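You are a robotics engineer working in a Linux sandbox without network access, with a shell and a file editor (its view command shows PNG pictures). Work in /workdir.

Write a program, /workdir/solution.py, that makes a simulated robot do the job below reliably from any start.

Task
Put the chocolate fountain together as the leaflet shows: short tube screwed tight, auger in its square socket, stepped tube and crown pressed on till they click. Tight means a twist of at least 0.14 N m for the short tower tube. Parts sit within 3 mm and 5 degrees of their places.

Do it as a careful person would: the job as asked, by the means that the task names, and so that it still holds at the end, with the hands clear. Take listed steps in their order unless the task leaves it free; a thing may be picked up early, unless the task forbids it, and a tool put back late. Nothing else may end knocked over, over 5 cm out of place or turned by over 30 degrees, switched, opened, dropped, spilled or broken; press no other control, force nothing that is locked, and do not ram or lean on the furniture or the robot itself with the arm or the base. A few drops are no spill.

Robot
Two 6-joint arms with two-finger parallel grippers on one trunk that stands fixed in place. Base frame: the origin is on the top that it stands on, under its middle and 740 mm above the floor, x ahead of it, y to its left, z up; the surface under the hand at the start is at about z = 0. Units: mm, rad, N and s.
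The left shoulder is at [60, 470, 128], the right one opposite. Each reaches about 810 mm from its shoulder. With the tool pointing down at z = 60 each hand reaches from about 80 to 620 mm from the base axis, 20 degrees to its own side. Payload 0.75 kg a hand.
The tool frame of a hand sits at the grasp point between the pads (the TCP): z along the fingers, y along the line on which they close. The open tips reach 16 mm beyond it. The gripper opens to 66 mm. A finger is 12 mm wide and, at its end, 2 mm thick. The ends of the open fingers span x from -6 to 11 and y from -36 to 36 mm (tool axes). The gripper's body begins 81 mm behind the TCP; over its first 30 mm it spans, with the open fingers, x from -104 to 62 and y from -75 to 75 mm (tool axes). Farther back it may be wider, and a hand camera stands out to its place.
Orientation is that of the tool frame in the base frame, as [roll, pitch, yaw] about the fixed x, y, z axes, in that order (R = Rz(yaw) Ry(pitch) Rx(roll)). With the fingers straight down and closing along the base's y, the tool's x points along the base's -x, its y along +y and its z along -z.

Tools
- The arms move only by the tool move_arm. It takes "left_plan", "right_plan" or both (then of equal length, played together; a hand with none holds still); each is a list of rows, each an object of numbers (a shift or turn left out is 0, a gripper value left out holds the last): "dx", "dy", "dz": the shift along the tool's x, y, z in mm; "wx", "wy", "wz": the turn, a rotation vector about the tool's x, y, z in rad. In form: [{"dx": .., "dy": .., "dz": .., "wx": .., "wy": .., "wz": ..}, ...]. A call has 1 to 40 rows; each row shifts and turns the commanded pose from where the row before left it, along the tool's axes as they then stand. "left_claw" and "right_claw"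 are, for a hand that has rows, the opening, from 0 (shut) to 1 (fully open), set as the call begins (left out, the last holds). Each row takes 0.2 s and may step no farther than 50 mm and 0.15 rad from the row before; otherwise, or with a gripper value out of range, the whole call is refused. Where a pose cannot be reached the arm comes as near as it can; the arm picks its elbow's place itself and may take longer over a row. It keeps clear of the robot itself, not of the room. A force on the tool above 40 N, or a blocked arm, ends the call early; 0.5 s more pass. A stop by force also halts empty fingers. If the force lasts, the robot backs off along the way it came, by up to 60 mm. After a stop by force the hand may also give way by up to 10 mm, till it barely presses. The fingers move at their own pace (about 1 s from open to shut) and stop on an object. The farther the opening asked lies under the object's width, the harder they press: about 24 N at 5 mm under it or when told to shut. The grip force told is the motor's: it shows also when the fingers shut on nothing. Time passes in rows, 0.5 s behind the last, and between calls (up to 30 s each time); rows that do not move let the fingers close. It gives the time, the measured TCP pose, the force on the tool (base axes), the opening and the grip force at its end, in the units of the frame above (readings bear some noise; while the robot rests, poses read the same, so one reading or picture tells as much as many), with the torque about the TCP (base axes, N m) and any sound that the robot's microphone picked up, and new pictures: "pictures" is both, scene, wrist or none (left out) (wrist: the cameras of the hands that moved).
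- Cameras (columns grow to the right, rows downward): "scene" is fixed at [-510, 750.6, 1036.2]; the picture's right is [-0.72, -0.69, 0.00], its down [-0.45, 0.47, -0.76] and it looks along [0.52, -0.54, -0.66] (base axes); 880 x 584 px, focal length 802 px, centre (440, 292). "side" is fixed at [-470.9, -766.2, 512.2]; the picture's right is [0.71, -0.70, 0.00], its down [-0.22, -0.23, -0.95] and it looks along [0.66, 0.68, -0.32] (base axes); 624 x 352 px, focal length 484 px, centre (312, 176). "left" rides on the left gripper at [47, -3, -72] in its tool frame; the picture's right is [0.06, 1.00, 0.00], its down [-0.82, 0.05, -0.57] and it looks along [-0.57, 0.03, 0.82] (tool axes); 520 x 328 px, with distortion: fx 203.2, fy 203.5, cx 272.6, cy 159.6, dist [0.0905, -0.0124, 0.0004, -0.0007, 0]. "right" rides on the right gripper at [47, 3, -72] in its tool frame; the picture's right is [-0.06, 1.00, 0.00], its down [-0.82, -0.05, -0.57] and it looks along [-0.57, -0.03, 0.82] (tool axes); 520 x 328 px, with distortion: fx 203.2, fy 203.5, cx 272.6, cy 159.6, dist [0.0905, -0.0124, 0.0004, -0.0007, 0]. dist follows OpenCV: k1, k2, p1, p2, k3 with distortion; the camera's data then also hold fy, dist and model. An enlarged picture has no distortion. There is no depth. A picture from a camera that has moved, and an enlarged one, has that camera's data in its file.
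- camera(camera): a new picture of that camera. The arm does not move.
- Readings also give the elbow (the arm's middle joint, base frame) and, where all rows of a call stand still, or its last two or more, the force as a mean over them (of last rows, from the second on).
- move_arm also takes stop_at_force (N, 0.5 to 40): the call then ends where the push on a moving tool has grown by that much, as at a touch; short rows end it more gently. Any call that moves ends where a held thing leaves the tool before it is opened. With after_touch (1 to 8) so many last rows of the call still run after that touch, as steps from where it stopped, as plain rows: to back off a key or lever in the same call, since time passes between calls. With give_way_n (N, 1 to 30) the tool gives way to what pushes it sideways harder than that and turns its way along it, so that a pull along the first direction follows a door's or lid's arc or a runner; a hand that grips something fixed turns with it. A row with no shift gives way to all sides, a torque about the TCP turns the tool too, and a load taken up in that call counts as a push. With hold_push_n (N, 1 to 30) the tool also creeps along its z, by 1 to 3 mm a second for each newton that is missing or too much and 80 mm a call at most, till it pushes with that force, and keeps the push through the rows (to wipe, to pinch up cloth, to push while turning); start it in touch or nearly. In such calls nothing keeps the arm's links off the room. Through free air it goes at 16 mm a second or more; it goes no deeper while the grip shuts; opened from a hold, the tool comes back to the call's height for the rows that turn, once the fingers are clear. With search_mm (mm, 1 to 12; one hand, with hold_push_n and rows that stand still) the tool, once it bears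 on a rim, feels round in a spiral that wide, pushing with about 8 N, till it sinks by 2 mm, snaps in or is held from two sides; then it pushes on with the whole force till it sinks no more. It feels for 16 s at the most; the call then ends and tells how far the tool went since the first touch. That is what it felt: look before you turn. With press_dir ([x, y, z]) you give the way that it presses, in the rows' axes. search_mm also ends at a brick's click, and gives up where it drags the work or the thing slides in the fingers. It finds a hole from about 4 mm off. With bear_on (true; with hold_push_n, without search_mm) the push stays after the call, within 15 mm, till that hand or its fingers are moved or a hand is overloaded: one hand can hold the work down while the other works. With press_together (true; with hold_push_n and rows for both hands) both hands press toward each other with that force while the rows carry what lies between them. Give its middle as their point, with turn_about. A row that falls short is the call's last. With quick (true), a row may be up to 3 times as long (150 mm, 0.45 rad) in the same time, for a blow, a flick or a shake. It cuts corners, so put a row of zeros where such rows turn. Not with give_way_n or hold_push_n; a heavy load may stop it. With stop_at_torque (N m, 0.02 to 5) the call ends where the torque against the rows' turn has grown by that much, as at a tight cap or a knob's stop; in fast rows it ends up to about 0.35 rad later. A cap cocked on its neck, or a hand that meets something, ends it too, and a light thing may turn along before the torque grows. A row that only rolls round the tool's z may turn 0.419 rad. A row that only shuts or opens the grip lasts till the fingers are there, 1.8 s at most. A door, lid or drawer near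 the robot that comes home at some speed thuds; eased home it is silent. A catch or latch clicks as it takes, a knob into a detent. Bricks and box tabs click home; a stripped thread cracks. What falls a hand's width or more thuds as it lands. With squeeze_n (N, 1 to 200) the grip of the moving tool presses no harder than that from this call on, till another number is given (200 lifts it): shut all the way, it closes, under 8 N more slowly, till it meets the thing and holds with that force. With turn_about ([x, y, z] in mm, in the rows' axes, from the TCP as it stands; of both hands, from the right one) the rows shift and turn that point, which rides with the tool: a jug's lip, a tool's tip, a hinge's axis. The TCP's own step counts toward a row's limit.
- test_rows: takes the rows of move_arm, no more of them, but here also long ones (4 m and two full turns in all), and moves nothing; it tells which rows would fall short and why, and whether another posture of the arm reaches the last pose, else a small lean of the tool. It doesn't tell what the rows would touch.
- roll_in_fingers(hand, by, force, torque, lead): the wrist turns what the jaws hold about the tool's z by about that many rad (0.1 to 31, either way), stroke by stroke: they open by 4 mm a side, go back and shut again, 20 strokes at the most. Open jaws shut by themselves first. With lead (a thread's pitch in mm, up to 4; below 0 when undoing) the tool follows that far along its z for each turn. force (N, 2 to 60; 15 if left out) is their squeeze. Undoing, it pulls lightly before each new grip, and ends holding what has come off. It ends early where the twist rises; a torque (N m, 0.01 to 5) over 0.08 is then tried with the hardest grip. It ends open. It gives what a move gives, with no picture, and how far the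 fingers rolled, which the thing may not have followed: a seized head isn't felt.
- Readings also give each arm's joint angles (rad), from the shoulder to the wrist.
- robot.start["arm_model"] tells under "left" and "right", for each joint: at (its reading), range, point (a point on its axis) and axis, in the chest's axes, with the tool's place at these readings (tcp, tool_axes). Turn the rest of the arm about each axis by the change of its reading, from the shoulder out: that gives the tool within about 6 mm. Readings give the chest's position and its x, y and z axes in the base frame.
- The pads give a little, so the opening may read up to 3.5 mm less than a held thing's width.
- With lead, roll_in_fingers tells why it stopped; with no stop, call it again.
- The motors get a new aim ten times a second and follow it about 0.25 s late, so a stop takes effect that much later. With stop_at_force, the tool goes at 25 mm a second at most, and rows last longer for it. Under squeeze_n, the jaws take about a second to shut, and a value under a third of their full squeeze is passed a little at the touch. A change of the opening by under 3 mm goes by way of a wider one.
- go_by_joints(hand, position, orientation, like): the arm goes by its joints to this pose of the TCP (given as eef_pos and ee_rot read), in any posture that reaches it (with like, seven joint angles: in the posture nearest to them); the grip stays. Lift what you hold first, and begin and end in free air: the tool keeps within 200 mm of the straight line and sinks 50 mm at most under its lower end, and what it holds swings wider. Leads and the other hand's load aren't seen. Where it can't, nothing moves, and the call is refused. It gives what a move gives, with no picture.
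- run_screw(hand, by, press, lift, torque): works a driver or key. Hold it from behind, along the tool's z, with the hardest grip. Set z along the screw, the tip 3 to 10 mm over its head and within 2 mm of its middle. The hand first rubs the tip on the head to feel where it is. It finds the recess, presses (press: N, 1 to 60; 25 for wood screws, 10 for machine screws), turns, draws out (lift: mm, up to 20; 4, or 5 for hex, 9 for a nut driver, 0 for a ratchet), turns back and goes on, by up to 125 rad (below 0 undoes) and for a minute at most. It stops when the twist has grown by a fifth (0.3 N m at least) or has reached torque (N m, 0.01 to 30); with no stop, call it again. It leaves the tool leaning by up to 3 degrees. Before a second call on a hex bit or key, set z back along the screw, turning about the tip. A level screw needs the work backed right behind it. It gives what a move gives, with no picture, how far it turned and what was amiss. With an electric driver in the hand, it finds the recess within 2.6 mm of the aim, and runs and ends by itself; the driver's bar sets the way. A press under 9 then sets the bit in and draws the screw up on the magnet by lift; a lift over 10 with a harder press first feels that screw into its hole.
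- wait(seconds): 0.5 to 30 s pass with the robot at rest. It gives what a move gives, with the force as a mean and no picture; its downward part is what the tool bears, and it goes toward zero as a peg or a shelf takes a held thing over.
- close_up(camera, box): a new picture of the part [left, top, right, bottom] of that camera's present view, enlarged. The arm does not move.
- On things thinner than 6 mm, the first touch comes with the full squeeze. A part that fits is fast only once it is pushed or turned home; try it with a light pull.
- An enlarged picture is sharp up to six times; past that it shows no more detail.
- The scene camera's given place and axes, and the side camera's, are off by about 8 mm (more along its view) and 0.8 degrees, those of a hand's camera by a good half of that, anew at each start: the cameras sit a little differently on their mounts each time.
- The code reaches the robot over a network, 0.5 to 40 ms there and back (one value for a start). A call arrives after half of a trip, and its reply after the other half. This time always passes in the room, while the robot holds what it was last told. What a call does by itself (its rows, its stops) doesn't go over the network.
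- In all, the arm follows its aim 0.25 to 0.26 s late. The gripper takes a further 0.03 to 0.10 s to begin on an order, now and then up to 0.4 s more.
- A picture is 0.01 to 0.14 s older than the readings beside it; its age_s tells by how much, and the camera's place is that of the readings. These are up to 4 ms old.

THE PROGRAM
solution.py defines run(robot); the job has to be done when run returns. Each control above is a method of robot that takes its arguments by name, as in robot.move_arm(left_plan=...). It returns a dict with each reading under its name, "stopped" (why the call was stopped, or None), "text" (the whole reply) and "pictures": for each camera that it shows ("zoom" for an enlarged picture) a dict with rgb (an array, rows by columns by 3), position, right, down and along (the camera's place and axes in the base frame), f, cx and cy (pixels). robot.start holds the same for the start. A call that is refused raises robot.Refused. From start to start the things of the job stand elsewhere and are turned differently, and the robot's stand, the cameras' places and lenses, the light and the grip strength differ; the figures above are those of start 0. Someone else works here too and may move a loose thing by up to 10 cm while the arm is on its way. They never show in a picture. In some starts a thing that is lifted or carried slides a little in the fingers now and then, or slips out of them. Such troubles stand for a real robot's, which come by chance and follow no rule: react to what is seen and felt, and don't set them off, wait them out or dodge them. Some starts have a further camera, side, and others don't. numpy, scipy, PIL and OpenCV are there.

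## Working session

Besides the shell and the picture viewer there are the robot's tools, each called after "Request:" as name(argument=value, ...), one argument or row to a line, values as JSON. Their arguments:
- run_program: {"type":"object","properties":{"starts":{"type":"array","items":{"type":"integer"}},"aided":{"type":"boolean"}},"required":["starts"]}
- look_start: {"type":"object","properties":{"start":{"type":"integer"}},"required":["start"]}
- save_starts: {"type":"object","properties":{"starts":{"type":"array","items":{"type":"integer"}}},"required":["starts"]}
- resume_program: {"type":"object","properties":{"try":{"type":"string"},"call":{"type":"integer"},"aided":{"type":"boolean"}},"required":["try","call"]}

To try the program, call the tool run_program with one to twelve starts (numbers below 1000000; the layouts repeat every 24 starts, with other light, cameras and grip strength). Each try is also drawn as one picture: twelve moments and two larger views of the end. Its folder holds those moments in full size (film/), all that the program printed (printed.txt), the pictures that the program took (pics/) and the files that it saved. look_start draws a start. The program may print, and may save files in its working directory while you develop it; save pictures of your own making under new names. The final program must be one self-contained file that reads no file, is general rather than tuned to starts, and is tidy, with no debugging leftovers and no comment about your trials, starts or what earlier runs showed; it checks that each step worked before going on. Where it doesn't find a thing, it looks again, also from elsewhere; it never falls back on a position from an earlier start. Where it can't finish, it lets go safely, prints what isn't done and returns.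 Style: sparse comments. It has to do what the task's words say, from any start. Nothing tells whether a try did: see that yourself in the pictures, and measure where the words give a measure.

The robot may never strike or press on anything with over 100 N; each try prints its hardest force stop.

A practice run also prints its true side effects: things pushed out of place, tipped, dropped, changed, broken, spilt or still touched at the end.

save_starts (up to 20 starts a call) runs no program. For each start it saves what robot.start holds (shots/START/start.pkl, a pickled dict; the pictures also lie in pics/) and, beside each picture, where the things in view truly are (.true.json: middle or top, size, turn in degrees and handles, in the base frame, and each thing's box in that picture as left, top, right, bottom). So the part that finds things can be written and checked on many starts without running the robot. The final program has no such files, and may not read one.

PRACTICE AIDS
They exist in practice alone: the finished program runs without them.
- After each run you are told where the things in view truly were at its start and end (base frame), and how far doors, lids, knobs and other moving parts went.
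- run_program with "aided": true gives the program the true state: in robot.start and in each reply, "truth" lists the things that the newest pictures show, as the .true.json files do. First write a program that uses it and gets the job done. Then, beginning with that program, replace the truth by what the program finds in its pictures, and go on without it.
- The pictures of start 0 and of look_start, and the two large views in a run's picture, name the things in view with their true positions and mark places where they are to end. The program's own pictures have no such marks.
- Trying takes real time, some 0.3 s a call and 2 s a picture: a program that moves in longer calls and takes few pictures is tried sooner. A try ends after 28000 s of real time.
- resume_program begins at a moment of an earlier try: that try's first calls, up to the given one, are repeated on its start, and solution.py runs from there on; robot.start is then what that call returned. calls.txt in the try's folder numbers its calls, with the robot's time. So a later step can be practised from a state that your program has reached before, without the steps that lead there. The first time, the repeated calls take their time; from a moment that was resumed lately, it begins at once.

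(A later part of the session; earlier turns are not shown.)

```bash
cd /workdir/dev; cat a_geom.py e_arm.py f_cell.py
```

```text
"""Assembles the chocolate fountain with two arms.

Every part is recognised and measured by fitting its ring edges to the pictures. All those measurements go into
one least-squares model of the parts, the cameras and the arms' joint errors, which the motions are aimed by.
"""
from collections import namedtuple
from itertools import chain, combinations, cycle, islice, product

import cv2
import numpy as np
from numpy.lib.stride_tricks import sliding_window_view
from scipy.linalg import cho_factor, cho_solve
from scipy.ndimage import maximum_filter
from scipy.sparse.csgraph import connected_components
from scipy.spatial import ConvexHull, KDTree
from scipy.spatial.transform import Rotation

UP = np.array([0., 0., 1.])
EYE = np.eye(3)
DOWN = np.diag([-1., 1., -1.])
DEG = np.pi / 180
HANDS = ('left', 'right')
RNG = np.random.default_rng(0)


class Trouble(Exception):
    """A step did not work."""


class Moved(Trouble):
    """The named part is not where it was."""


class Lost(Trouble):
    """A part has left the fingers."""


class Awry(Trouble):
    """A part has turned too far in the fingers."""


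class Hidden(Trouble):
    """A part in the fingers cannot be made out."""


class Askew(Trouble):
    """A part on the tower does not sit right."""


def turn(v):
    return cv2.Rodrigues(np.asarray(v, float))[0]


def rotvec(R):
    return Rotation.from_matrix(R).as_rotvec()


def norm(v):
    return np.linalg.norm(v, axis=-1)


def unit(v):
    return v / (norm(v)[..., None] + 1e-12)


def skew(v):
    return np.array([[0, -v[2], v[1]], [v[2], 0, -v[0]], [-v[1], v[0], 0.]])


def swing(a, b):
    """The shortest turn that takes direction a to direction b."""
    c = np.cross(a, b)
    return unit(c) * np.arctan2(norm(c), a @ b)


def heading(az):
    return np.array([np.cos(az), np.sin(az), 0.])


def attitude(az, pitch, roll=0.):
    """Tool axes, leaning by pitch from straight down toward the heading az."""
    return turn(UP * az) @ turn([0, -pitch, 0]) @ DOWN @ turn(UP * roll)


def wrap(a, period=2 * np.pi):
    return (a + period / 2) % period - period / 2


def spread(mm, rad):
    return np.diag([mm ** 2] * 3 + [rad ** 2] * 3)


# ---------------------------------------------------------------- moving an arm

def along(a, b):
    """A frame at a whose z points to b."""
    return a, turn(swing(UP, unit(b - a)))


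def hand_solids(p, R, width):
    return [(FINGERS[0], p + R[:, 1] * width / 2, R), (FINGERS[1], p - R[:, 1] * width / 2, R), (GRIPPER, p, R)]


def gap_between(these, those):
    pairs = chain(product(these, those), product(those, these))
    return min(b.distance((a.skin @ A.T + p - q) @ B).min() for (a, p, A), (b, q, B) in pairs)


class Arm:
    SLACK = np.array([3.8, 9, 6, 2.5, 1.5, 3]) / 1000
    SAG = np.array([0, -4, -3, 0, -4.5, 0]) / 1000

    def __init__(self, cell, hand):
        self.cell, self.hand, self.model, self.chain = cell, hand, cell.model, cell.model.chains[hand]
        self.lag, self.stop, self.anchor = np.zeros(6), Stop(hand, None), None

    @property
    def held(self):
        return next((body for body in self.cell.parts.values() if body.hand == self.hand), None)

    def read(self, reply):
        self.q = self.chain.angles(reply, self.hand)
        self.width, self.grip = reply[self.hand + '_grip_width'], reply[self.hand + '_grasp_force']
        self.force, self.twist = np.array(reply[self.hand + '_ft_force']), reply[self.hand + '_wrist_torque'][2]
        near = self.anchor is not None and abs(self.q - self.anchor).max() < 0.35
        self.stop = Stop(self.hand, self.q, self.stop.index if near else None)

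    def fix(self):
        """The present stop, with unknowns for what the arm's model misses round this posture."""
        if self.stop.index is None:
            self.stop.index, self.anchor = self.model.unknowns([.0006] * 3 + [.001] * 3), self.q
        return self.stop

    def errors(self):
        x = self.model.x[self.model.errors[self.hand]]
        return x[:6] + (0 if self.stop.index is None else self.model.x[self.stop.index]), x[6:]

    def pose(self, q=None):
        """Where the tool truly is at these readings, with the joints' places."""
        dq, dp = self.errors()
        p, R, points, _ = self.chain.forward((self.q if q is None else q) + dq)
        return p + dp, R, points + dp

    def posture(self, p, R, near=None):
        """The readings at which the tool truly has this pose, or None."""
        dq, dp = self.errors()
        q = self.chain.inverse(p - dp, R, self.chain.guess(p, R) if near is None else near + dq)
        if q is None:
            return None
        if near is None:
            q = wrap(q if q[4] > 0 else q * [1, 1, 1, 1, -1, 1] + [0, 0, 0, np.pi, 0, np.pi])
        return q - dq if self.chain.room(q - dq) > 0.04 else None

    def solids(self, q=None, width=None):
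        """The arm's bulk as (shape, place, axes), from the fingers inward."""
        p, R, points = self.pose(q)
        return [*hand_solids(p, R, self.width if width is None else width),
                (FOREARM, *along(points[2], points[4])), (UPPER_ARM, *along(points[1], points[2]))]

    def sweep(self, a, b, mm=40., rad=0.13):
        """Postures that lead from a to b by the joints, a row apart."""
        J = [self.chain.forward(a + (b - a) * u)[3] @ (b - a) for u in (0, .5, 1)]
        n = int(np.ceil(max(max(norm(v[:3]) / mm, norm(v[3:]) / rad) for v in J) + 1e-6))
        return [a + (b - a) * (i + 1) / n for i in range(n)]

    def straight(self, p, R, mm=15., q=None):
        """Postures that lead the tool straight to this pose."""
        path = [self.q if q is None else q]
        p0, R0, _ = self.pose(path[0])
        w = rotvec(R @ R0.T)
        n = int(np.ceil(max(norm(p - p0) / mm, norm(w) / 0.08, 1e-6)))
        for i in range(1, n + 1):
            path.append(self.posture(p0 + (p - p0) * i / n, turn(w * i / n) @ R0, path[-1]))
            if path[-1] is None or abs(path[-1] - path[-2]).max() > 0.5:
                return None
        return path[1:]

    def rows(self, path):
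        """Rows along the path. Each joint is led by its friction's slack, on the side to which it moves."""
        rows, last = [], self.q
        p0, R0 = self.chain.forward(last + self.lag + self.SAG)[:2]
        for q in path:
            lag = self.SLACK * np.sign(q - last) * (abs(q - last) * len(path) > 8e-4)
            p, R = self.chain.forward(q + lag + self.SAG)[:2]
            d, w = R0.T @ (p - p0), rotvec(R0.T @ R)
            n = int(np.ceil(max(norm(d) / 49, norm(w) / 0.148, 1e-6)))
            for i in range(n):
                step = np.r_[turn(-w * i / n) @ d, w] / n
                rows.append(dict(zip(('dx', 'dy', 'dz', 'wx', 'wy', 'wz'), step.tolist())))
            last, p0, R0 = q, p, R
        return rows, lag

    def drive(self, path, touch=False, **options):
        """Runs the path and returns the last reply. Unless it may touch, a shortfall counts as the servo's bias."""
        for i in range(0, len(path), 30):
            piece = path[i:i + 30]
            (rows, lag), far = self.rows(piece), abs(piece[-1] - self.q).max() > 0.15
            reply = self.call(rows + [{'dx': 0.}], **options)
            short = piece[-1] - self.q
            self.lag = lag + short * (1 if touch else 0.2 if far else 0.5)
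            if reply['stopped']:
                self.lag = np.zeros(6)
                break
        return reply

    def call(self, rows, claw=None, **options):
        if claw is not None:
            options[self.hand + '_claw'] = float(np.clip(claw / 66, 0, 1))
        reply = self.cell.call('move_arm', **{self.hand + '_plan': rows}, **options)
        if self.held and 'left the tool' in str(reply['stopped']):
            self.lag = np.zeros(6)
            raise Lost(f'a part has left the {self.hand} hand')
        return reply

    def jaws(self, width):
        self.call([{'dx': 0.}] * 5, claw=width)

    def slide(self, p, R, mm=15., **options):
        path = self.straight(p, R, mm)
        if path is None:
            raise Trouble(f'the {self.hand} arm does not reach {p.round()}')
        return self.drive(path, **options)

    def shift(self, by, mm=15., **options):
        p, R, _ = self.pose()
        return self.slide(p + by, R, mm, **options)

    def settle(self, p, R, within=0.3, tries=4):
        for _ in range(tries):
            at, axes, _ = self.pose()
            if norm(at - p) < within and norm(rotvec(axes @ R.T)) < within * DEG:
                break
            self.slide(p, R)


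# ---------------------------------------------------------------- the work cell: seeing, and moving clear of things

class Cell:
    def __init__(self, robot):
        self.robot, self.model, self.parts, self.snaps = robot, Model(robot.start), {}, 0
        self.lenses = {name: Picture(d) for name, d in robot.start['pictures'].items()}
        self.fixed = [name for name in self.lenses if name not in HANDS]
        self.arms = {hand: Arm(self, hand) for hand in HANDS}
        for arm in self.arms.values():
            arm.read(robot.start)
        self.fixtures = [(MAST_FOOT, np.zeros(3), EYE), (MAST, *along(np.zeros(3), np.array([-.42, 0, 1])))]
        self.fixtures += [(ARM_FOOT, arm.chain.shoulder * [1, 1, 0], EYE) for arm in self.arms.values()]

    def call(self, name, **options):
        reply = getattr(self.robot, name)(**options)
        heard = str(reply.get('heard'))
        self.snaps += heard.count('snap') - heard.count('pop')
        for hand, arm in self.arms.items():
            if hand + '_eef_pos' in reply:
                arm.read(reply)
        return reply

    def stops(self):
        return {hand: arm.stop for hand, arm in self.arms.items()}

    def frame(self, body):
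        return self.model.frame(body, self.stops())

    def place(self, name, p, R, sigma, hand=None, parent=None, pivot=0., shape=None):
        """Takes the part to be at this pose, give or take sigma. What sits on it goes along."""
        old = self.parts.get(name)
        body = Body(shape or SHAPES[name], p, R, self.model.unknowns(sigma), hand, parent, pivot)
        f = self.model.support(body, self.stops())
        body.p, body.R = f.R.T @ (p - f.p), f.R.T @ R
        for other, b in self.parts.items():
            if old and b.parent is old:
                self.parts[other] = Body(b.shape, b.p, b.R, b.index, None, body, b.pivot)
        self.parts[name] = body
        return body

    def renew(self, name, sigma, pivot=0.):
        """Lets the part's pose be unknown again by that much."""
        old, f = self.parts[name], self.frame(self.parts[name])
        return self.place(name, f.p, f.R, sigma, old.hand, old.parent, pivot, old.shape)

    def solids(self, without=()):
        frames = [(b.shape, self.frame(b)) for b in self.parts.values() if b not in without]
        return self.fixtures + [(shape, f.p, f.R) for shape, f in frames]

    def screens(self, camera, *bodies):
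        """All that may hide the bodies, in the camera's axes."""
        c = self.frame(self.model.cameras[camera])
        solids = self.solids(bodies)
        for hand, arm in self.arms.items():
            solids = solids + arm.solids()[:2 if hand == camera else None]
        return [(shape, c.R.T @ (p - c.p), c.R.T @ R) for shape, p, R in solids]

    def sees(self, camera, body, shape=None):
        """The pixels and Jacobian of the body's edges that the camera should show."""
        f = self.model.relative(camera, body, self.stops())
        return trace(self.lenses[camera], shape or body.shape, f.p, f.R, self.screens(camera, body), 1)[::2]

    def zoom(self, camera, middle, half):
        size = np.array([self.lenses[camera].w, self.lenses[camera].h])
        middle, half = np.clip(middle, size / 12, size - size / 12), np.maximum(half, size / 12)
        corners = np.r_[np.maximum(middle - half, 0), np.minimum(middle + half, size)]
        return Picture(self.call('close_up', camera=camera, box=corners.round().astype(int).tolist())['pictures']['zoom'])

    def look(self, camera, body, shape=None, yaws=(0,)):
        """Measures the body in a close-up, trying these turns about its axis. False where it does not show."""
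        for hand in {camera, body.hand} & set(HANDS):
            self.arms[hand].fix()
        screens, shape = self.screens(camera, body), shape or body.shape
        f = self.model.relative(camera, body, self.stops())
        cov = self.model.covariance(f) + spread(0.3, 0.2 * DEG)
        uv, J = self.sees(camera, body, shape)
        if len(uv) < 25:
            return False
        margin = 2.5 * np.sqrt(((J @ cov) * J).sum(1).max()) + 3
        pic = self.zoom(camera, (uv.min(0) + uv.max(0)) / 2, np.ptp(uv, axis=0) / 2 + margin)
        fits = [(fit_shape(pic, shape, f.p, f.R @ turn(UP * yaw), cov, screens), yaw) for yaw in yaws]
        fit, yaw = max(fits, key=lambda pair: pair[0].quality if pair[0] else 0)
        if fit is None or fit.quality < 0.33:
            return False
        body.R = body.R @ turn(UP * yaw)
        self.model.add(camera, body, self.stops(), fit, shape.round)
        return True

    def clearance(self, arm, q, solids, width=None, load=None):
        """The least gap between the solids or the table and the arm, with a load (shape, place, axes) in its tool."""
        own = arm.solids(q, width)
        if load:
            _, p, R = own[2]
            own.append((load[0], p + R @ load[1], R @ load[2]))
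        skin = np.vstack([shape.skin @ R.T + p for shape, p, R in own if shape not in (FOREARM, UPPER_ARM)])
        links = np.vstack([p + np.outer(np.linspace(low, shape.height, 8), R[:, 2])
                           for (shape, p, R), low in zip(own[3:5], (0, 150))])
        P, thick = np.vstack([skin, links]), np.r_[np.zeros(len(skin)), np.full(len(links), FOREARM.radius)]
        least = (P[:, 2] - thick).min() + 4
        for shape, p, R in solids:
            local = (P - p) @ R
            near = (np.hypot(local[:, 0], local[:, 1]) - thick < shape.radius + 60) & (local[:, 2] < shape.height + 90)
            if near.any():
                least = min(least, (shape.distance(local[near]) - thick[near]).min())
        return least

    def other(self, arm):
        return self.arms[HANDS[arm.hand == 'left']]

    def route(self, arm, goal, margins=(20,)):
        """A path by the joints to the posture that keeps clear of everything, or None."""
        solids = self.solids([arm.held]) + self.other(arm).solids()
        load = arm.held and (arm.held.shape, *self.model.local(arm.held))

        def gap(q):
            return self.clearance(arm, q, solids, load=load)

        def raised(q, by):
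            return np.clip(q + by * np.array([0, -1, 0, 0, 1, 0]), *(arm.chain.limits.T + [[0.07], [-0.07]]))

        p, R, _ = arm.pose()
        aside = [arm.posture(p + 50 * heading(az), R, arm.q) for az in np.arange(8) * np.pi / 4]
        ways = [[raised(arm.q, a), raised(goal, b)] for a in (0, .15, .35, .6) for b in (0, .15, .35, .6)]
        ways += [[raised(arm.q, a), via, raised(goal, a)] for a in (0, .3) for via in self.vias(arm, goal)]
        ways += [[q, raised(q, a), raised(goal, .15)] for q in aside if q is not None for a in (.35, .6)]
        ways = sorted(([arm.q, *way, goal] for way in ways), key=lambda way: norm(np.diff(way, axis=0)).sum())
        for margin in margins:
            need = min(margin, gap(arm.q) - 1, gap(goal) - 1)
            for way in ways:
                path = [q for a, b in zip(way, way[1:]) if norm(b - a) > 1e-6 for q in arm.sweep(a, b)] or [goal]
                if all(gap(q) > need for q in path[::-1]):
                    return path
        return None

    def vias(self, arm, goal):
        mid = (arm.q + goal) / 2
        return [np.array([q1, q2, 1.2, mid[3], 1.3, mid[5]]) for q1 in (arm.q[0], mid[0], goal[0]) for q2 in (-.5, -.1)]

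    def travel(self, arm, goal, **options):
        path = None if goal is None else self.route(arm, goal, (20, 8))
        if path is None:
            raise Trouble(f'the {arm.hand} arm has no clear way')
        self.follow(arm, path, **options)

    def follow(self, arm, path, **options):
        reply = arm.drive(path, **options)
        if reply['stopped']:
            raise Trouble(f'the {arm.hand} arm was stopped: {reply["stopped"]}')

    def aim(self, arm, eye, target, spin=0.):
        """The posture that puts the hand's camera at eye, with the target in the free part of its picture."""
        p, R = self.model.local(self.model.cameras[arm.hand])
        sight = R @ unit(np.array([0, -0.2, 1]))
        axes = attitude(arm.chain.bearing(eye), 0, spin)
        axes = turn(swing(axes @ sight, unit(target - eye))) @ axes
        return arm.posture(eye - axes @ p, axes)

    def vantage(self, arm, target, stances, sides=(0, .5, -.5, 1, -1, 1.6, -1.6, 2.3, -2.3), avoid=(), without=()):
        """Takes the hand's camera to the first stance (back, up) and side from which it has the target in view."""
        solids = self.solids() + self.other(arm).solids() + list(avoid)
        for back, up in stances:
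            for side in sides:
                az = arm.chain.bearing(target) + side
                eye = target - back * heading(az) + up * UP
                q = self.aim(arm, eye, target, np.clip(wrap(arm.chain.bearing(eye) - az), -2.4, 2.4))
                if q is None or self.clearance(arm, q, solids) < 30:
                    continue
                if any(shape.hides((target - p)[None] @ R, (eye - p) @ R)[0] for shape, p, R in self.solids(without)):
                    continue
                path = self.route(arm, q)
                if path:
                    self.follow(arm, path)
                    return True
        return False

    def park(self, arm):
        q = arm.posture(arm.chain.shoulder + [220, 0, 250], attitude(0, 0.3))
        if abs(q - arm.q).max() > 0.1:
            self.travel(arm, q)

    def clear(self):
        for arm in sorted(self.arms.values(), key=lambda arm: -arm.pose()[0][2]):
            self.park(arm)
```

```bash
cd /workdir/dev; cat g_find.py h_scout.py dbg.py
```

```text
# ---------------------------------------------------------------- searching the table

STEP = 2.5
TABLE = np.stack(np.meshgrid(np.arange(-100, 740, STEP), np.arange(-720, 720, STEP), 0.), -1)[:, :, 0]
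# The rings (radius, height) by which each part shows from above.
MARKS = {
    'base': [(104, 104), (97.9, 104)],
    'large tier': [(72, 0), (26, 42), (23, 42)],
    'middle tier': [(58, 0), (23.5, 38), (20.5, 38)],
    'small tier': [(45, 0), (21, 33), (18, 33)],
    'crown': [(27, 33), (25, 33), (14.4, 15)],
    'short tube': [(22, 75), (19, 75), (25, 55), (25, 0)],
    'stepped tube': [(17, 112), (15, 112), (22.5, 38), (20, 75)],
}


class View:
    """A wide picture, and how well it shows each part of the table."""

    def __init__(self, cell, camera, screens=('base',)):
        self.camera, self.body, self.stops = camera, cell.model.cameras[camera], cell.stops()
        self.pic = Picture(cell.call('camera', camera=camera)['pictures'][camera])
        c, grid = cell.frame(self.body), TABLE[4::8, 4::8]
        P = (grid + 40 * UP - c.p).reshape(-1, 3) @ c.R
        seen = self.pic.shows(self.pic.pixel(P)) & (P[:, 2] > 50)
        for shape, t, R in cell.screens(camera, *(b for name, b in cell.parts.items() if name not in screens)):
            seen[seen] = ~shape.hides((P[seen] - t) @ R, -R.T @ t)
        grain = norm(P) ** 2 / max(c.p[2] - 40, 1) / self.pic.f[0]
        worth = np.float32(seen * np.clip(1.6 - grain / 3.5, 0, 1)).reshape(grid.shape[:2])
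        self.worth = cv2.resize(cv2.erode(worth, np.ones((3, 3))), TABLE.shape[1::-1])

    def edges(self, c, z):
        """The picture's edges, as the camera at c lays them onto the level z."""
        uv = self.pic.pixel((TABLE[::4, ::4] + [1.5 * STEP, 1.5 * STEP, z] - c.p) @ c.R)
        uv = cv2.resize(np.float32(uv), TABLE.shape[1::-1])
        level = cv2.remap(self.pic.smooth, uv, None, cv2.INTER_LINEAR, borderMode=cv2.BORDER_REPLICATE)
        return np.array(edge_field(level, 0.7))


class Shot:
    """A hand camera's close-up of a place, in which a shape is searched at any turn."""

    def __init__(self, cell, arm, target, radius):
        arm.fix()
        self.camera, self.stops, self.screens = arm.hand, cell.stops(), cell.screens(arm.hand)
        self.at, self.target, lens = cell.frame(cell.model.cameras[arm.hand]), target, cell.lenses[arm.hand]
        self.ray = (target - self.at.p) @ self.at.R
        self.pic = cell.zoom(arm.hand, lens.pixel(self.ray), lens.f * radius / self.ray[2])
        self.known = KDTree(np.vstack([trace(self.pic, *screen, self.screens, 3)[0] for screen in self.screens]))

    def merit(self, fit):
        """How much of the picture the fit explains that known things do not."""
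        if fit is None or fit.quality < 0.3:
            return 0
        return (fit.support - 0.2) @ (self.known.query(fit.uv)[0] > 3 * self.pic.f[0] / self.ray[2])

    def search(self, shape, rise, reach):
        """The best fits of the shape, with its middle within that rise and reach of the target."""
        spare = rise / (self.at.p - self.target)[2]
        depths = norm(self.ray) * np.geomspace(1 - spare, 1 + spare, int(spare / 0.035) + 2)
        poses, best = rough_poses(self.pic, shape, self.ray, depths, reach), []
        fits = [refit(self.pic, shape, t, R, self.screens, 2, 12) for t, R in poses]
        for fit in sorted(fits, key=self.merit, reverse=True):
            if self.merit(fit) > 20 and all(norm(fit.t - other.t) > 5 for other in best):
                best.append(fit)
        return best[:5]

    def pose(self, fit):
        return self.at.p + self.at.R @ fit.t, self.at.R @ fit.R

    def check(self, shape, p, R):
        return refit(self.pic, shape, (p - self.at.p) @ self.at.R, self.at.R.T @ R, self.screens, 4, 4)


def recognise(shots, shape, rise, reach):
    """The shots and their fits, best first, of the pose on which two or more agree best; none if there is none."""
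    options = [[]]
    for shot in shots:
        for fit in shot.search(shape, rise, reach):
            fits = [(other, fit if other is shot else other.check(shape, *shot.pose(fit))) for other in shots]
            log('   hyp', (shot.pose(fit)[0] + shot.pose(fit)[1][:, 2] * shape.height / 2).round(), round(np.degrees(np.arccos(shot.pose(fit)[1][2, 2]))), [f and (round(o.merit(f)), round(float(f.quality), 2)) for o, f in fits])
            fits = sorted((pair for pair in fits if Shot.merit(*pair) > 15), key=lambda pair: -Shot.merit(*pair))
            if len(fits) > 1:
                options.append(fits)
    best = max(options, key=lambda fits: sum(Shot.merit(*pair) for pair in fits))
    return best if sum(Shot.merit(*pair) for pair in best) > 55 else []


class Survey:
    """Wide pictures laid onto level planes, where the outlines of the parts are searched."""

    def __init__(self, model, views):
        self.views = [(view, model.frame(view.body, view.stops)) for view in views]
        self.worth, self.fields = sum(view.worth for view in views) + 0.5, {}

    def field(self, z):
        if z not in self.fields:
            self.fields[z] = sum(view.edges(c, z) * view.worth for view, c in self.views) / self.worth
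        return self.fields[z]

    def response(self, P, T):
        half, total = int(abs(P[:, :2]).max() / STEP) + 2, 0
        at = np.round(P[:, :2] / STEP).astype(int) + half
        for field, value in zip(self.field(P[0, 2]), (T[:, 1] ** 2 - T[:, 0] ** 2, -2 * T[:, 0] * T[:, 1])):
            stencil = np.zeros((2 * half + 1,) * 2, np.float32)
            np.add.at(stencil, (at[:, 1], at[:, 0]), value / len(P))
            total = total + cv2.filter2D(field, -1, stencil)
        return np.maximum(total, 0.01)

    def candidates(self, name, taken):
        """The likeliest places and turns of the part, away from the circles (middle, radius) that are taken."""
        if name == 'stand':
            yaws, maps = np.arange(12) * 7.5 * DEG, []
            for yaw in yaws:
                c = box((-40, 40), (-40, 40), (21,))[[0, 1, 3, 2, 0]] @ turn(UP * yaw).T
                maps.append(np.min([self.response(*line(a, b, 1)) for a, b in zip(c, c[1:])], 0))
            score, yaw = np.max(maps, 0), yaws[np.argmax(maps, 0)]
        else:
            score = np.exp(np.mean([np.log(self.response(*ring(r, z, 1))) for r, z in MARKS[name]], 0))
            yaw = 0 * score
        for middle, radius in taken:
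            score[norm((TABLE - middle)[..., :2]) < radius] = 0
        i, j = np.nonzero((score == maximum_filter(score, 15)) & (score > 0.08))
        return [(TABLE[i[k], j[k]], turn(UP * yaw[i[k], j[k]])) for k in np.argsort(-score[i, j])]

    def strays(self, solids, near):
        """Places where the table shows edges that run several ways and belong to nothing known, likeliest first."""
        def blur(a, cells=7):
            return cv2.GaussianBlur(a, (0, 0), cells)

        total, weight, grid = 0, 0.3, TABLE[2::4, 2::4] + 10 * UP
        for view, c in self.views:
            hidden = np.any([shape.hides((grid.reshape(-1, 3) - p) @ R, (c.p - p) @ R) for shape, p, R in solids], 0)
            free = cv2.erode(np.float32(~hidden).reshape(grid.shape[:2]), np.ones((3, 3)))
            worth, field = view.worth * cv2.resize(free, TABLE.shape[1::-1]), view.edges(c, 10)
            field *= (np.hypot(*field) > 0.3) * worth
            total, weight = total + blur(np.hypot(*field)) - np.hypot(*map(blur, field)), weight + blur(worth)
        heat = blur(total / weight, 10) / (1 + (norm((TABLE - near)[..., :2]) / 300) ** 2)
        i, j = np.nonzero(heat == maximum_filter(heat, 41))
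        return TABLE[i, j][np.argsort(-heat[i, j])]

    def points(self):
        """Places of the details that show in two pictures."""
        sift, found, points = cv2.SIFT_create(600), [], [np.zeros((0, 3))]
        for view, c in self.views:
            keys, looks = sift.detectAndCompute(cv2.cvtColor(view.pic.rgb, cv2.COLOR_RGB2GRAY), None)
            if len(keys) > 1:
                found.append((c.p, view.pic.rays(np.array([k.pt for k in keys])) @ c.R.T, unit(looks)))
        for (p, A, a), (q, B, b) in combinations(found, 2):
            like = a @ b.T
            match = like.argmax(1)
            mutual = (like.argmax(0)[match] == np.arange(len(a))) & (like.max(1) > 0.88)
            A, B = A[mutual], B[match[mutual]]
            N = np.cross(A, B)
            square = (N * N).sum(1) + 1e-9
            u, v = ((np.cross(q - p, D) * N).sum(1) / square for D in (B, A))
            good = (u > 150) & (v > 150) & ((N @ (q - p)) ** 2 < 6 * square) & (square > 0.02)
            points.append((p + u[:, None] * A)[good])
        return np.vstack(points)

    def leaflet(self):
        """The leaflet's bulk, from the leaning plane on which its print lies; None if there is none."""
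        P = self.points()
        P = P[(P[:, 2] > 15) & (P[:, 2] < 270) & (P[:, 0] > 0) & (norm(P) < 1000)]
        if len(P) < 40:
            return None
        a, b, c = P[RNG.integers(len(P), size=(3, 500))]
        N = unit(np.cross(b - a, c - a))
        on = (abs(N @ P.T - (N * a).sum(1)[:, None]) < 8) & (abs(abs(N[:, 2:]) - 0.45) < 0.15)
        P = P[on[on.sum(1).argmax()]]
        group = connected_components(norm(P[:, None] - P) < 60)[1]
        P = P[group == np.bincount(group, minlength=1).argmax()]
        if len(P) < 30:
            return None
        n = np.linalg.svd(P - P.mean(0), full_matrices=False)[2][2]
        back = unit(-np.sign(n[2]) * n * [1, 1, 0])
        R = np.stack([back, np.cross(UP, back), UP], 1)
        x, y, z = (P @ R).T
        slope, foot = np.polyfit(z, x, 1)
        more = np.clip(440 - np.ptp(y), 20, 80)
        ends = (y.min() - more, y.max() + more)
        return (Block(np.r_[box((foot - 12, foot + 190), ends, (0,)),
                            box((foot + 270 * slope - 5, foot + 200), ends, (270,))]), np.zeros(3), R)


class Scout:
    """Calibrates the arms on the fountain's base, and finds the parts."""
    # The camera's place for each calibrating look: back from the base, aside, height; and the hand's spin.
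    STANCES = [(230, 0, 420, 0), (60, 90, 380, -1.3), (220, 120, 400, -2.6), (300, -40, 350, -0.3),
               (90, -100, 400, 1.4), (200, -130, 390, 2.6), (130, 0, 350, 0)]
    LOOSE = ['large tier', 'middle tier', 'small tier', 'stand', 'crown', 'short tube', 'stepped tube']

    def __init__(self, cell):
        self.cell, self.model, self.parts = cell, cell.model, cell.parts

    def start(self):
        cell = self.cell
        for arm in sorted(cell.arms.values(), key=lambda arm: -arm.pose()[0][2]):
            cell.follow(arm, arm.sweep(arm.q, arm.q + [0, -0.25, 0, 0, 0, 0]))
            cell.park(arm)
        self.find_base()
        views = [View(cell, camera) for camera in cell.fixed]
        for arm in cell.arms.values():
            views += self.calibrate(arm) + self.sweep(arm)
        survey = Survey(self.model, views)
        cell.fixtures += filter(None, [survey.leaflet()])
        for name in self.LOOSE:
            for p, R in survey.candidates(name, self.taken(name))[:1]:
                self.suppose(name, p, R)
        for name in self.LOOSE:
            if not (name in self.parts and self.confirm(name) or self.find(name, survey)):
                raise Trouble(f'the {name} is not to be found')

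    def suppose(self, name, p, R, mm=5.):
        self.cell.place(name, p, R, [mm, mm, .2, .002, .002, .2 if name == 'base' else .1])
        if name == 'stand':
            self.cell.place('auger', p + 5 * UP, R, [mm, mm, 1, .02, .02, .1])

    def taken(self, name):
        bodies = [b for other, b in self.parts.items() if other not in (name, 'auger') and not b.hand and not b.parent]
        return [(self.cell.frame(b).p, b.shape.radius + 10) for b in bodies]

    def find_base(self):
        def hand_views():
            for arm in self.cell.arms.values():
                for x, y in ((300, 0), (350, 250), (150, 150)):
                    if self.cell.vantage(arm, np.array([x, y * np.sign(arm.chain.shoulder[1]), 100]), [(230, 320)]):
                        yield View(self.cell, arm.hand, ())
                self.cell.park(arm)

        for view in chain((View(self.cell, camera, ()) for camera in self.cell.fixed), hand_views()):
            for p, R in Survey(self.model, [view]).candidates('base', [])[:3]:
                self.suppose('base', p, R, 25)
                if self.cell.look(view.camera, self.parts['base']):
                    return self.cell.clear()
        raise Trouble('the base is not to be seen')

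    def calibrate(self, arm):
        cell, base, views, seen = self.cell, self.parts['base'], [], 0
        for back, side, z, spin in self.STANCES:
            foot = cell.frame(base).p
            az = arm.chain.bearing(foot)
            eye = foot - back * heading(az) + side * heading(az + np.pi / 2) + z * UP
            q = cell.aim(arm, eye, foot + 100 * UP, spin)
            path = q is not None and cell.route(arm, q)
            if path:
                cell.follow(arm, path)
                seen += cell.look(arm.hand, base)
                views.append(View(cell, arm.hand))
        if seen < 4:
            raise Trouble(f'the {arm.hand} camera does not make out the base')
        cell.look(arm.hand, base, SOCKET, np.arange(4) * np.pi / 8)
        return views

    def sweep(self, arm):
        """Wide pictures of the arm's side of the table."""
        views, side = [], np.sign(arm.chain.shoulder[1])
        for x, y in ((70, 60), (480, 130), (470, 400), (260, 330), (170, 560)):
            if self.cell.vantage(arm, np.array([x, side * y, 0]), [(150, 400), (90, 400)]):
                views.append(View(self.cell, arm.hand))
        self.cell.park(arm)
        return views

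    def watchers(self, target, stances, without=()):
        """Takes one hand after the other to look at the target, and yields it there."""
        for arm in sorted(self.cell.arms.values(), key=lambda arm: norm(target - arm.chain.shoulder)):
            self.cell.park(self.cell.other(arm))
            for sides in (0, .4, -.4, .8, -.8), (1.3, -1.3, 1.8, -1.8, 2.4, -2.4):
                if self.cell.vantage(arm, target, stances, sides, without=without):
                    yield arm

    def confirm(self, name):
        """Looks closely whether the part is where it is thought to be."""
        body = self.parts[name]
        bodies = [body] + [self.parts['auger']] * (name == 'stand')
        target = self.cell.frame(body).at(max(b.shape.height for b in bodies) / 2)
        for arm in islice(self.watchers(target, [(170, 330 - target[2]), (110, 340 - target[2])], bodies), 2):
            if self.cell.look(arm.hand, body):
                if name != 'stand':
                    return True
                f = self.cell.frame(body)
                auger = self.cell.place('auger', f.at(5), f.R, [1.5, 1.5, 1, .02, .02, .06])
                if self.cell.look(arm.hand, auger, yaws=np.arange(4) * np.pi / 2):
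                    return True
        return False

    def overview(self):
        views = [View(self.cell, camera) for camera in self.cell.fixed]
        for arm in self.cell.arms.values():
            self.cell.park(self.cell.other(arm))
            views += self.sweep(arm)
        return Survey(self.model, views)

    def find(self, name, survey=None):
        """Searches a standing part: round where it was last, then all over the table."""
        def surveys():
            if survey:
                yield survey
            elif old:
                views = [View(self.cell, camera) for camera in self.cell.fixed]
                near = self.watchers(self.cell.frame(old).p * [1, 1, 0], [(150, 360), (90, 380)], [old])
                yield Survey(self.model, views + [View(self.cell, arm.hand) for arm in islice(near, 2)])
            yield self.overview()

        old = self.parts.get(name)
        for found in surveys():
            for p, R in found.candidates(name, self.taken(name))[:3]:
                self.suppose(name, p, R)
                if self.confirm(name):
                    return True
        self.parts.pop(name, None)
        return False

    def inspect(self, name, target, rise, reach):
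        """Looks from several sides for the part, however it lies, with its middle round the target."""
        cell, shape = self.cell, TUMBLED[name]
        self.parts.pop(name, None)
        radius = reach + norm(shape.skin - UP * shape.height / 2).max()
        stances = [(170, 330), (120, 330), (80, 300)] if reach > 50 else [(170, 280), (120, 300), (80, 300)]
        around = [body for body in self.parts.values() if target[2] > 80]
        shots = [Shot(cell, arm, target, radius) for arm in islice(self.watchers(target, stances, around), 3)]
        fits = recognise(shots, shape, rise, reach)
        if fits:
            p, R = Shot.pose(*fits[0])
            body = cell.place(name, p, R, [8, 8, 8, .1, .1, .1], shape=shape if R[2, 2] < 0.8 else None)
            for shot, fit in fits:
                self.model.add(shot.camera, body, shot.stops, fit, shape.round)
        return bool(fits)

    def seek(self, name, near):
        """Searches a part that has fallen: in the basin, and wherever the table shows something unknown."""
        def places():
            if norm((near - basin)[:2]) < 180:
                yield basin, 55
            for p in *self.overview().strays(self.cell.solids(), near)[:3], near * [1, 1, 0]:
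                yield p + 35 * UP, 22
            yield basin, 55

        self.parts.pop(name, None)
        basin = self.cell.frame(self.parts['base']).at(145)
        for target, rise in places():
            log('SEEK', name, target, truth(name))
            if self.inspect(name, target, rise, 65):
                if self.inspect(name, self.cell.frame(self.parts[name]).at(SHAPES[name].height / 2), 5, 24):
                    return True
        return False


# ---- development only
STILL = [{'dx': 0.}]
import pickle, time, os, io, traceback
np.set_printoptions(precision=2, suppress=True, linewidth=200)
LOGF = open('log.txt', 'w', buffering=1)
def log(*a): print(*a, file=LOGF)
TRUE = {'base': 'fountain base', 'large tier': 'large fountain tier', 'middle tier': 'middle fountain tier', 'small tier': 'small fountain tier', 'crown': 'fountain crown', 'short tube': 'short tower tube', 'stepped tube': 'stepped tower tube', 'stand': 'auger stand', 'auger': 'fountain auger'}
SHOTS, RECORD, LAST, NCALL = [], [], {}, [0]
class Spy:
    def __init__(s, robot): s._r = robot; s.start = robot.start; s.Refused = robot.Refused
    def __getattr__(s, name):
        def f(**k):
            NCALL[0] += 1; r = getattr(s._r, name)(**k)
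            if r.get('truth') is not None: LAST['truth'] = {t['name']: t for t in r['truth']}
            extra = [l for l in r['text'].split('\n') if not l.startswith(('time_s', 'left_', 'right_', 'chest')) and 'joints allow' not in l]
            if name not in ('camera', 'close_up') and (extra or set(k) - {'left_plan', 'right_plan'}): log('    >', NCALL[0], name, {a: b for a, b in k.items() if 'plan' not in a}, ' | '.join(extra)[:500], 'w', r.get('left_grip_width'), r.get('right_grip_width'))
            LAST['reply'] = r
            if 'heard' in r['text']: log('   HEARD', repr(r.get('heard')))
            return r
        return f
_fit_shape = fit_shape
def fit_shape(pic, shape, t0, R0, cov, screens=()):
    t = time.process_time()
    fit = _fit_shape(pic, shape, t0, R0, cov, screens)
    SHOTS.append(dict(pic=pic, t0=t0, R0=R0, cov=cov, fit=fit, dt=time.process_time() - t, screens=screens, shape=shape))
    return fit
def overlay(pic, fit, scale=1.3):
    im = cv2.resize(pic.rgb[:, :, ::-1], None, fx=scale, fy=scale, interpolation=cv2.INTER_CUBIC)
    if fit is not None:
        for (u, v), q in zip(fit.uv, fit.support):
            cv2.circle(im, (int(round(((u + .5) * scale - .5) * 16)), int(round(((v + .5) * scale - .5) * 16))), 14, (0, 255, 0) if q > .2 else (255, 0, 255), -1, cv2.LINE_AA, 4)
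    return im
_look = Cell.look
def look(self, camera, body, *a, **k):
    SHOTS.clear()
    name = ([m for m, s in [*SHAPES.items(), *TUMBLED.items()] if s is body.shape] + ['?'])[0]
    ok = _look(self, camera, body, *a, **k)
    if SHOTS:
        s = max(SHOTS, key=lambda s: s['fit'].quality if s['fit'] else 0); f = s['fit']; i = NCALL[0]
        os.makedirs('fits', exist_ok=True)
        cv2.imwrite(f'fits/{i:03d}_{camera}_{name.replace(" ", "")}.jpg', overlay(s['pic'], f), [1, 85])
        c = self.frame(self.model.cameras[camera]); b = self.frame(body); pic = s['pic']
        RECORD.append(dict(call=i, camera=camera, name=name, hand=body.hand, data=dict(f=pic.f[0], cx=pic.c[0] + .5, cy=pic.c[1] + .5), jpg=cv2.imencode('.jpg', pic.rgb, [1, 97])[1], t0=s['t0'], R0=s['R0'], cov=s['cov'], cam=(c.p, c.R), body=(b.p, b.R), ok=ok,
                           fit=f and (f.t, f.R, f.quality), arms={h: (a.q, a.width, a.pose()[:2]) for h, a in self.arms.items()},
                           screens=[(SOLID_NAMES.get(id(sh)), p, R) for sh, p, R in s['screens']]))
        msg = f'  look {i} {camera} {name}{"*" if body.hand else ""} d={norm(s["t0"]):.0f}'
        if f is not None:
            msg += f' q={f.quality:.2f} n={len(f.uv)} moved {f.t - s["t0"]} {np.degrees(norm(swing(f.R[:, 2], s["R0"][:, 2]))):.1f}deg'
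        if len(SHOTS) > 1: msg += ' of ' + str([round(float(s['fit'].quality), 2) for s in SHOTS if s['fit']])
        if ok:
            e, _ = self.model.misfit(self.model.sightings[-1]); msg += f' chi {e @ self.model.sightings[-1][-1] @ e:.0f}'
        else: msg += ' REJECTED'
        t = LAST.get('truth', {}).get(TRUE.get(name))
        if t: msg += f' | true {t["centre"]} tilt {t["tilt"]} off {(b.at(body.shape.height / 2) - t["centre"]).round(1)}'
        log(msg)
    else: log(f'  look {camera} {name}: not in view')
    return ok
Cell.look = look
SOLID_NAMES = {**{id(s): f'TUMBLED[{n!r}]' for n, s in TUMBLED.items()}, **{id(s): f'SHAPES[{n!r}]' for n, s in SHAPES.items()}}
for n in ('FINGERS[0]', 'FINGERS[1]', 'GRIPPER', 'FOREARM', 'UPPER_ARM', 'ARM_FOOT', 'MAST', 'MAST_FOOT'): SOLID_NAMES[id(eval(n))] = n
_drive = Arm.drive
def drive(self, path, **k):
    r = _drive(self, path, **k); p, R, _ = self.pose(); p1, R1, _ = self.pose(path[-1])
    log(f'  m{NCALL[0]} t={r["time_s"]:.0f} {self.hand} {len(path)} -> {p.round(1)} err {(p - p1).round(1)} rot {np.degrees(norm(rotvec(R @ R1.T))):.1f} F {self.force} w {self.width} {r["stopped"] or ""}')
    return r
Arm.drive = drive
def snap(cell, camera, P=None, rad=None, tag=''):
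    c = cell.frame(cell.model.cameras[camera]); lens = cell.lenses[camera]
    if P is None: d = cell.robot.camera(camera=camera)['pictures'][camera]
    else:
        t = c.R.T @ (P - c.p); uv = lens.pixel(t); size = np.array([lens.w, lens.h]); half = np.maximum(lens.f[0] * rad / t[2], size / 12)
        try: d = cell.robot.close_up(camera=camera, box=np.r_[np.maximum(uv - half, 0), np.minimum(uv + half, size)].round().astype(int).tolist())['pictures']['zoom']
        except cell.robot.Refused as e: log('refused', tag, e); return
    os.makedirs('snaps', exist_ok=True); cv2.imwrite(f'snaps/{NCALL[0]:03d}_{tag}.png', d['rgb'][..., ::-1])
def save_record(cell):
    pickle.dump(dict(record=RECORD, x=cell.model.x, cams={n: cell.model.local(b) for n, b in cell.model.cameras.items()}, parts={n: (cell.frame(b).p, cell.frame(b).R) for n, b in cell.parts.items()}), open('record.pkl', 'wb'))
    for h in HANDS:
        x = cell.model.x[cell.model.errors[h]]; log(h, 'dq', np.degrees(x[:6]), 'dp', x[6:], 'cam', cell.model.local(cell.model.cameras[h])[0], np.degrees(cell.model.x[cell.model.cameras[h].index[3:]]))
    log('cpu', time.process_time(), 'unknowns', len(cell.model.x))
import base64, zlib
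def _named():
    g = globals(); d = {n: v for n, v in g.items() if isinstance(v, type) and v.__module__ == Job.__module__}
    d.update({n: eval(n) for n in SOLID_NAMES.values()}); d['SOCKET'] = SOCKET
    return d
def checkpoint(job, tag, *extra):
    ids = {id(v): n for n, v in _named().items()}; ids[id(job.cell.robot)] = 'ROBOT'
    class P(pickle.Pickler):
        def persistent_id(s, o): return 'IMG' if isinstance(o, np.ndarray) and o.ndim == 3 and o.size > 1e5 else ids.get(id(o))
    b = io.BytesIO(); job.model.factor = None; P(b, 4).dump((job, NCALL[0], extra))
    os.makedirs('ck', exist_ok=True); open(f'ck/{NCALL[0]:04d}_{tag.replace(" ", "")}.txt', 'w').write(base64.b64encode(zlib.compress(b.getvalue())).decode()); log('CHECKPOINT', NCALL[0], tag)
def restore(robot, text):
    names = _named(); names['ROBOT'] = robot; names['IMG'] = None
    class U(pickle.Unpickler):
        def persistent_load(s, n): return names[n]
    job, NCALL[0], extra = U(io.BytesIO(zlib.decompress(base64.b64decode(text)))).load()
    return (job, *extra)
def truth(*names): return ' '.join(f'{n}: {t["centre"]} turn {t.get("yaw")} tilt {t["tilt"]}' for n in names for t in [LAST.get('truth', {}).get(TRUE[n])] if t)
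```

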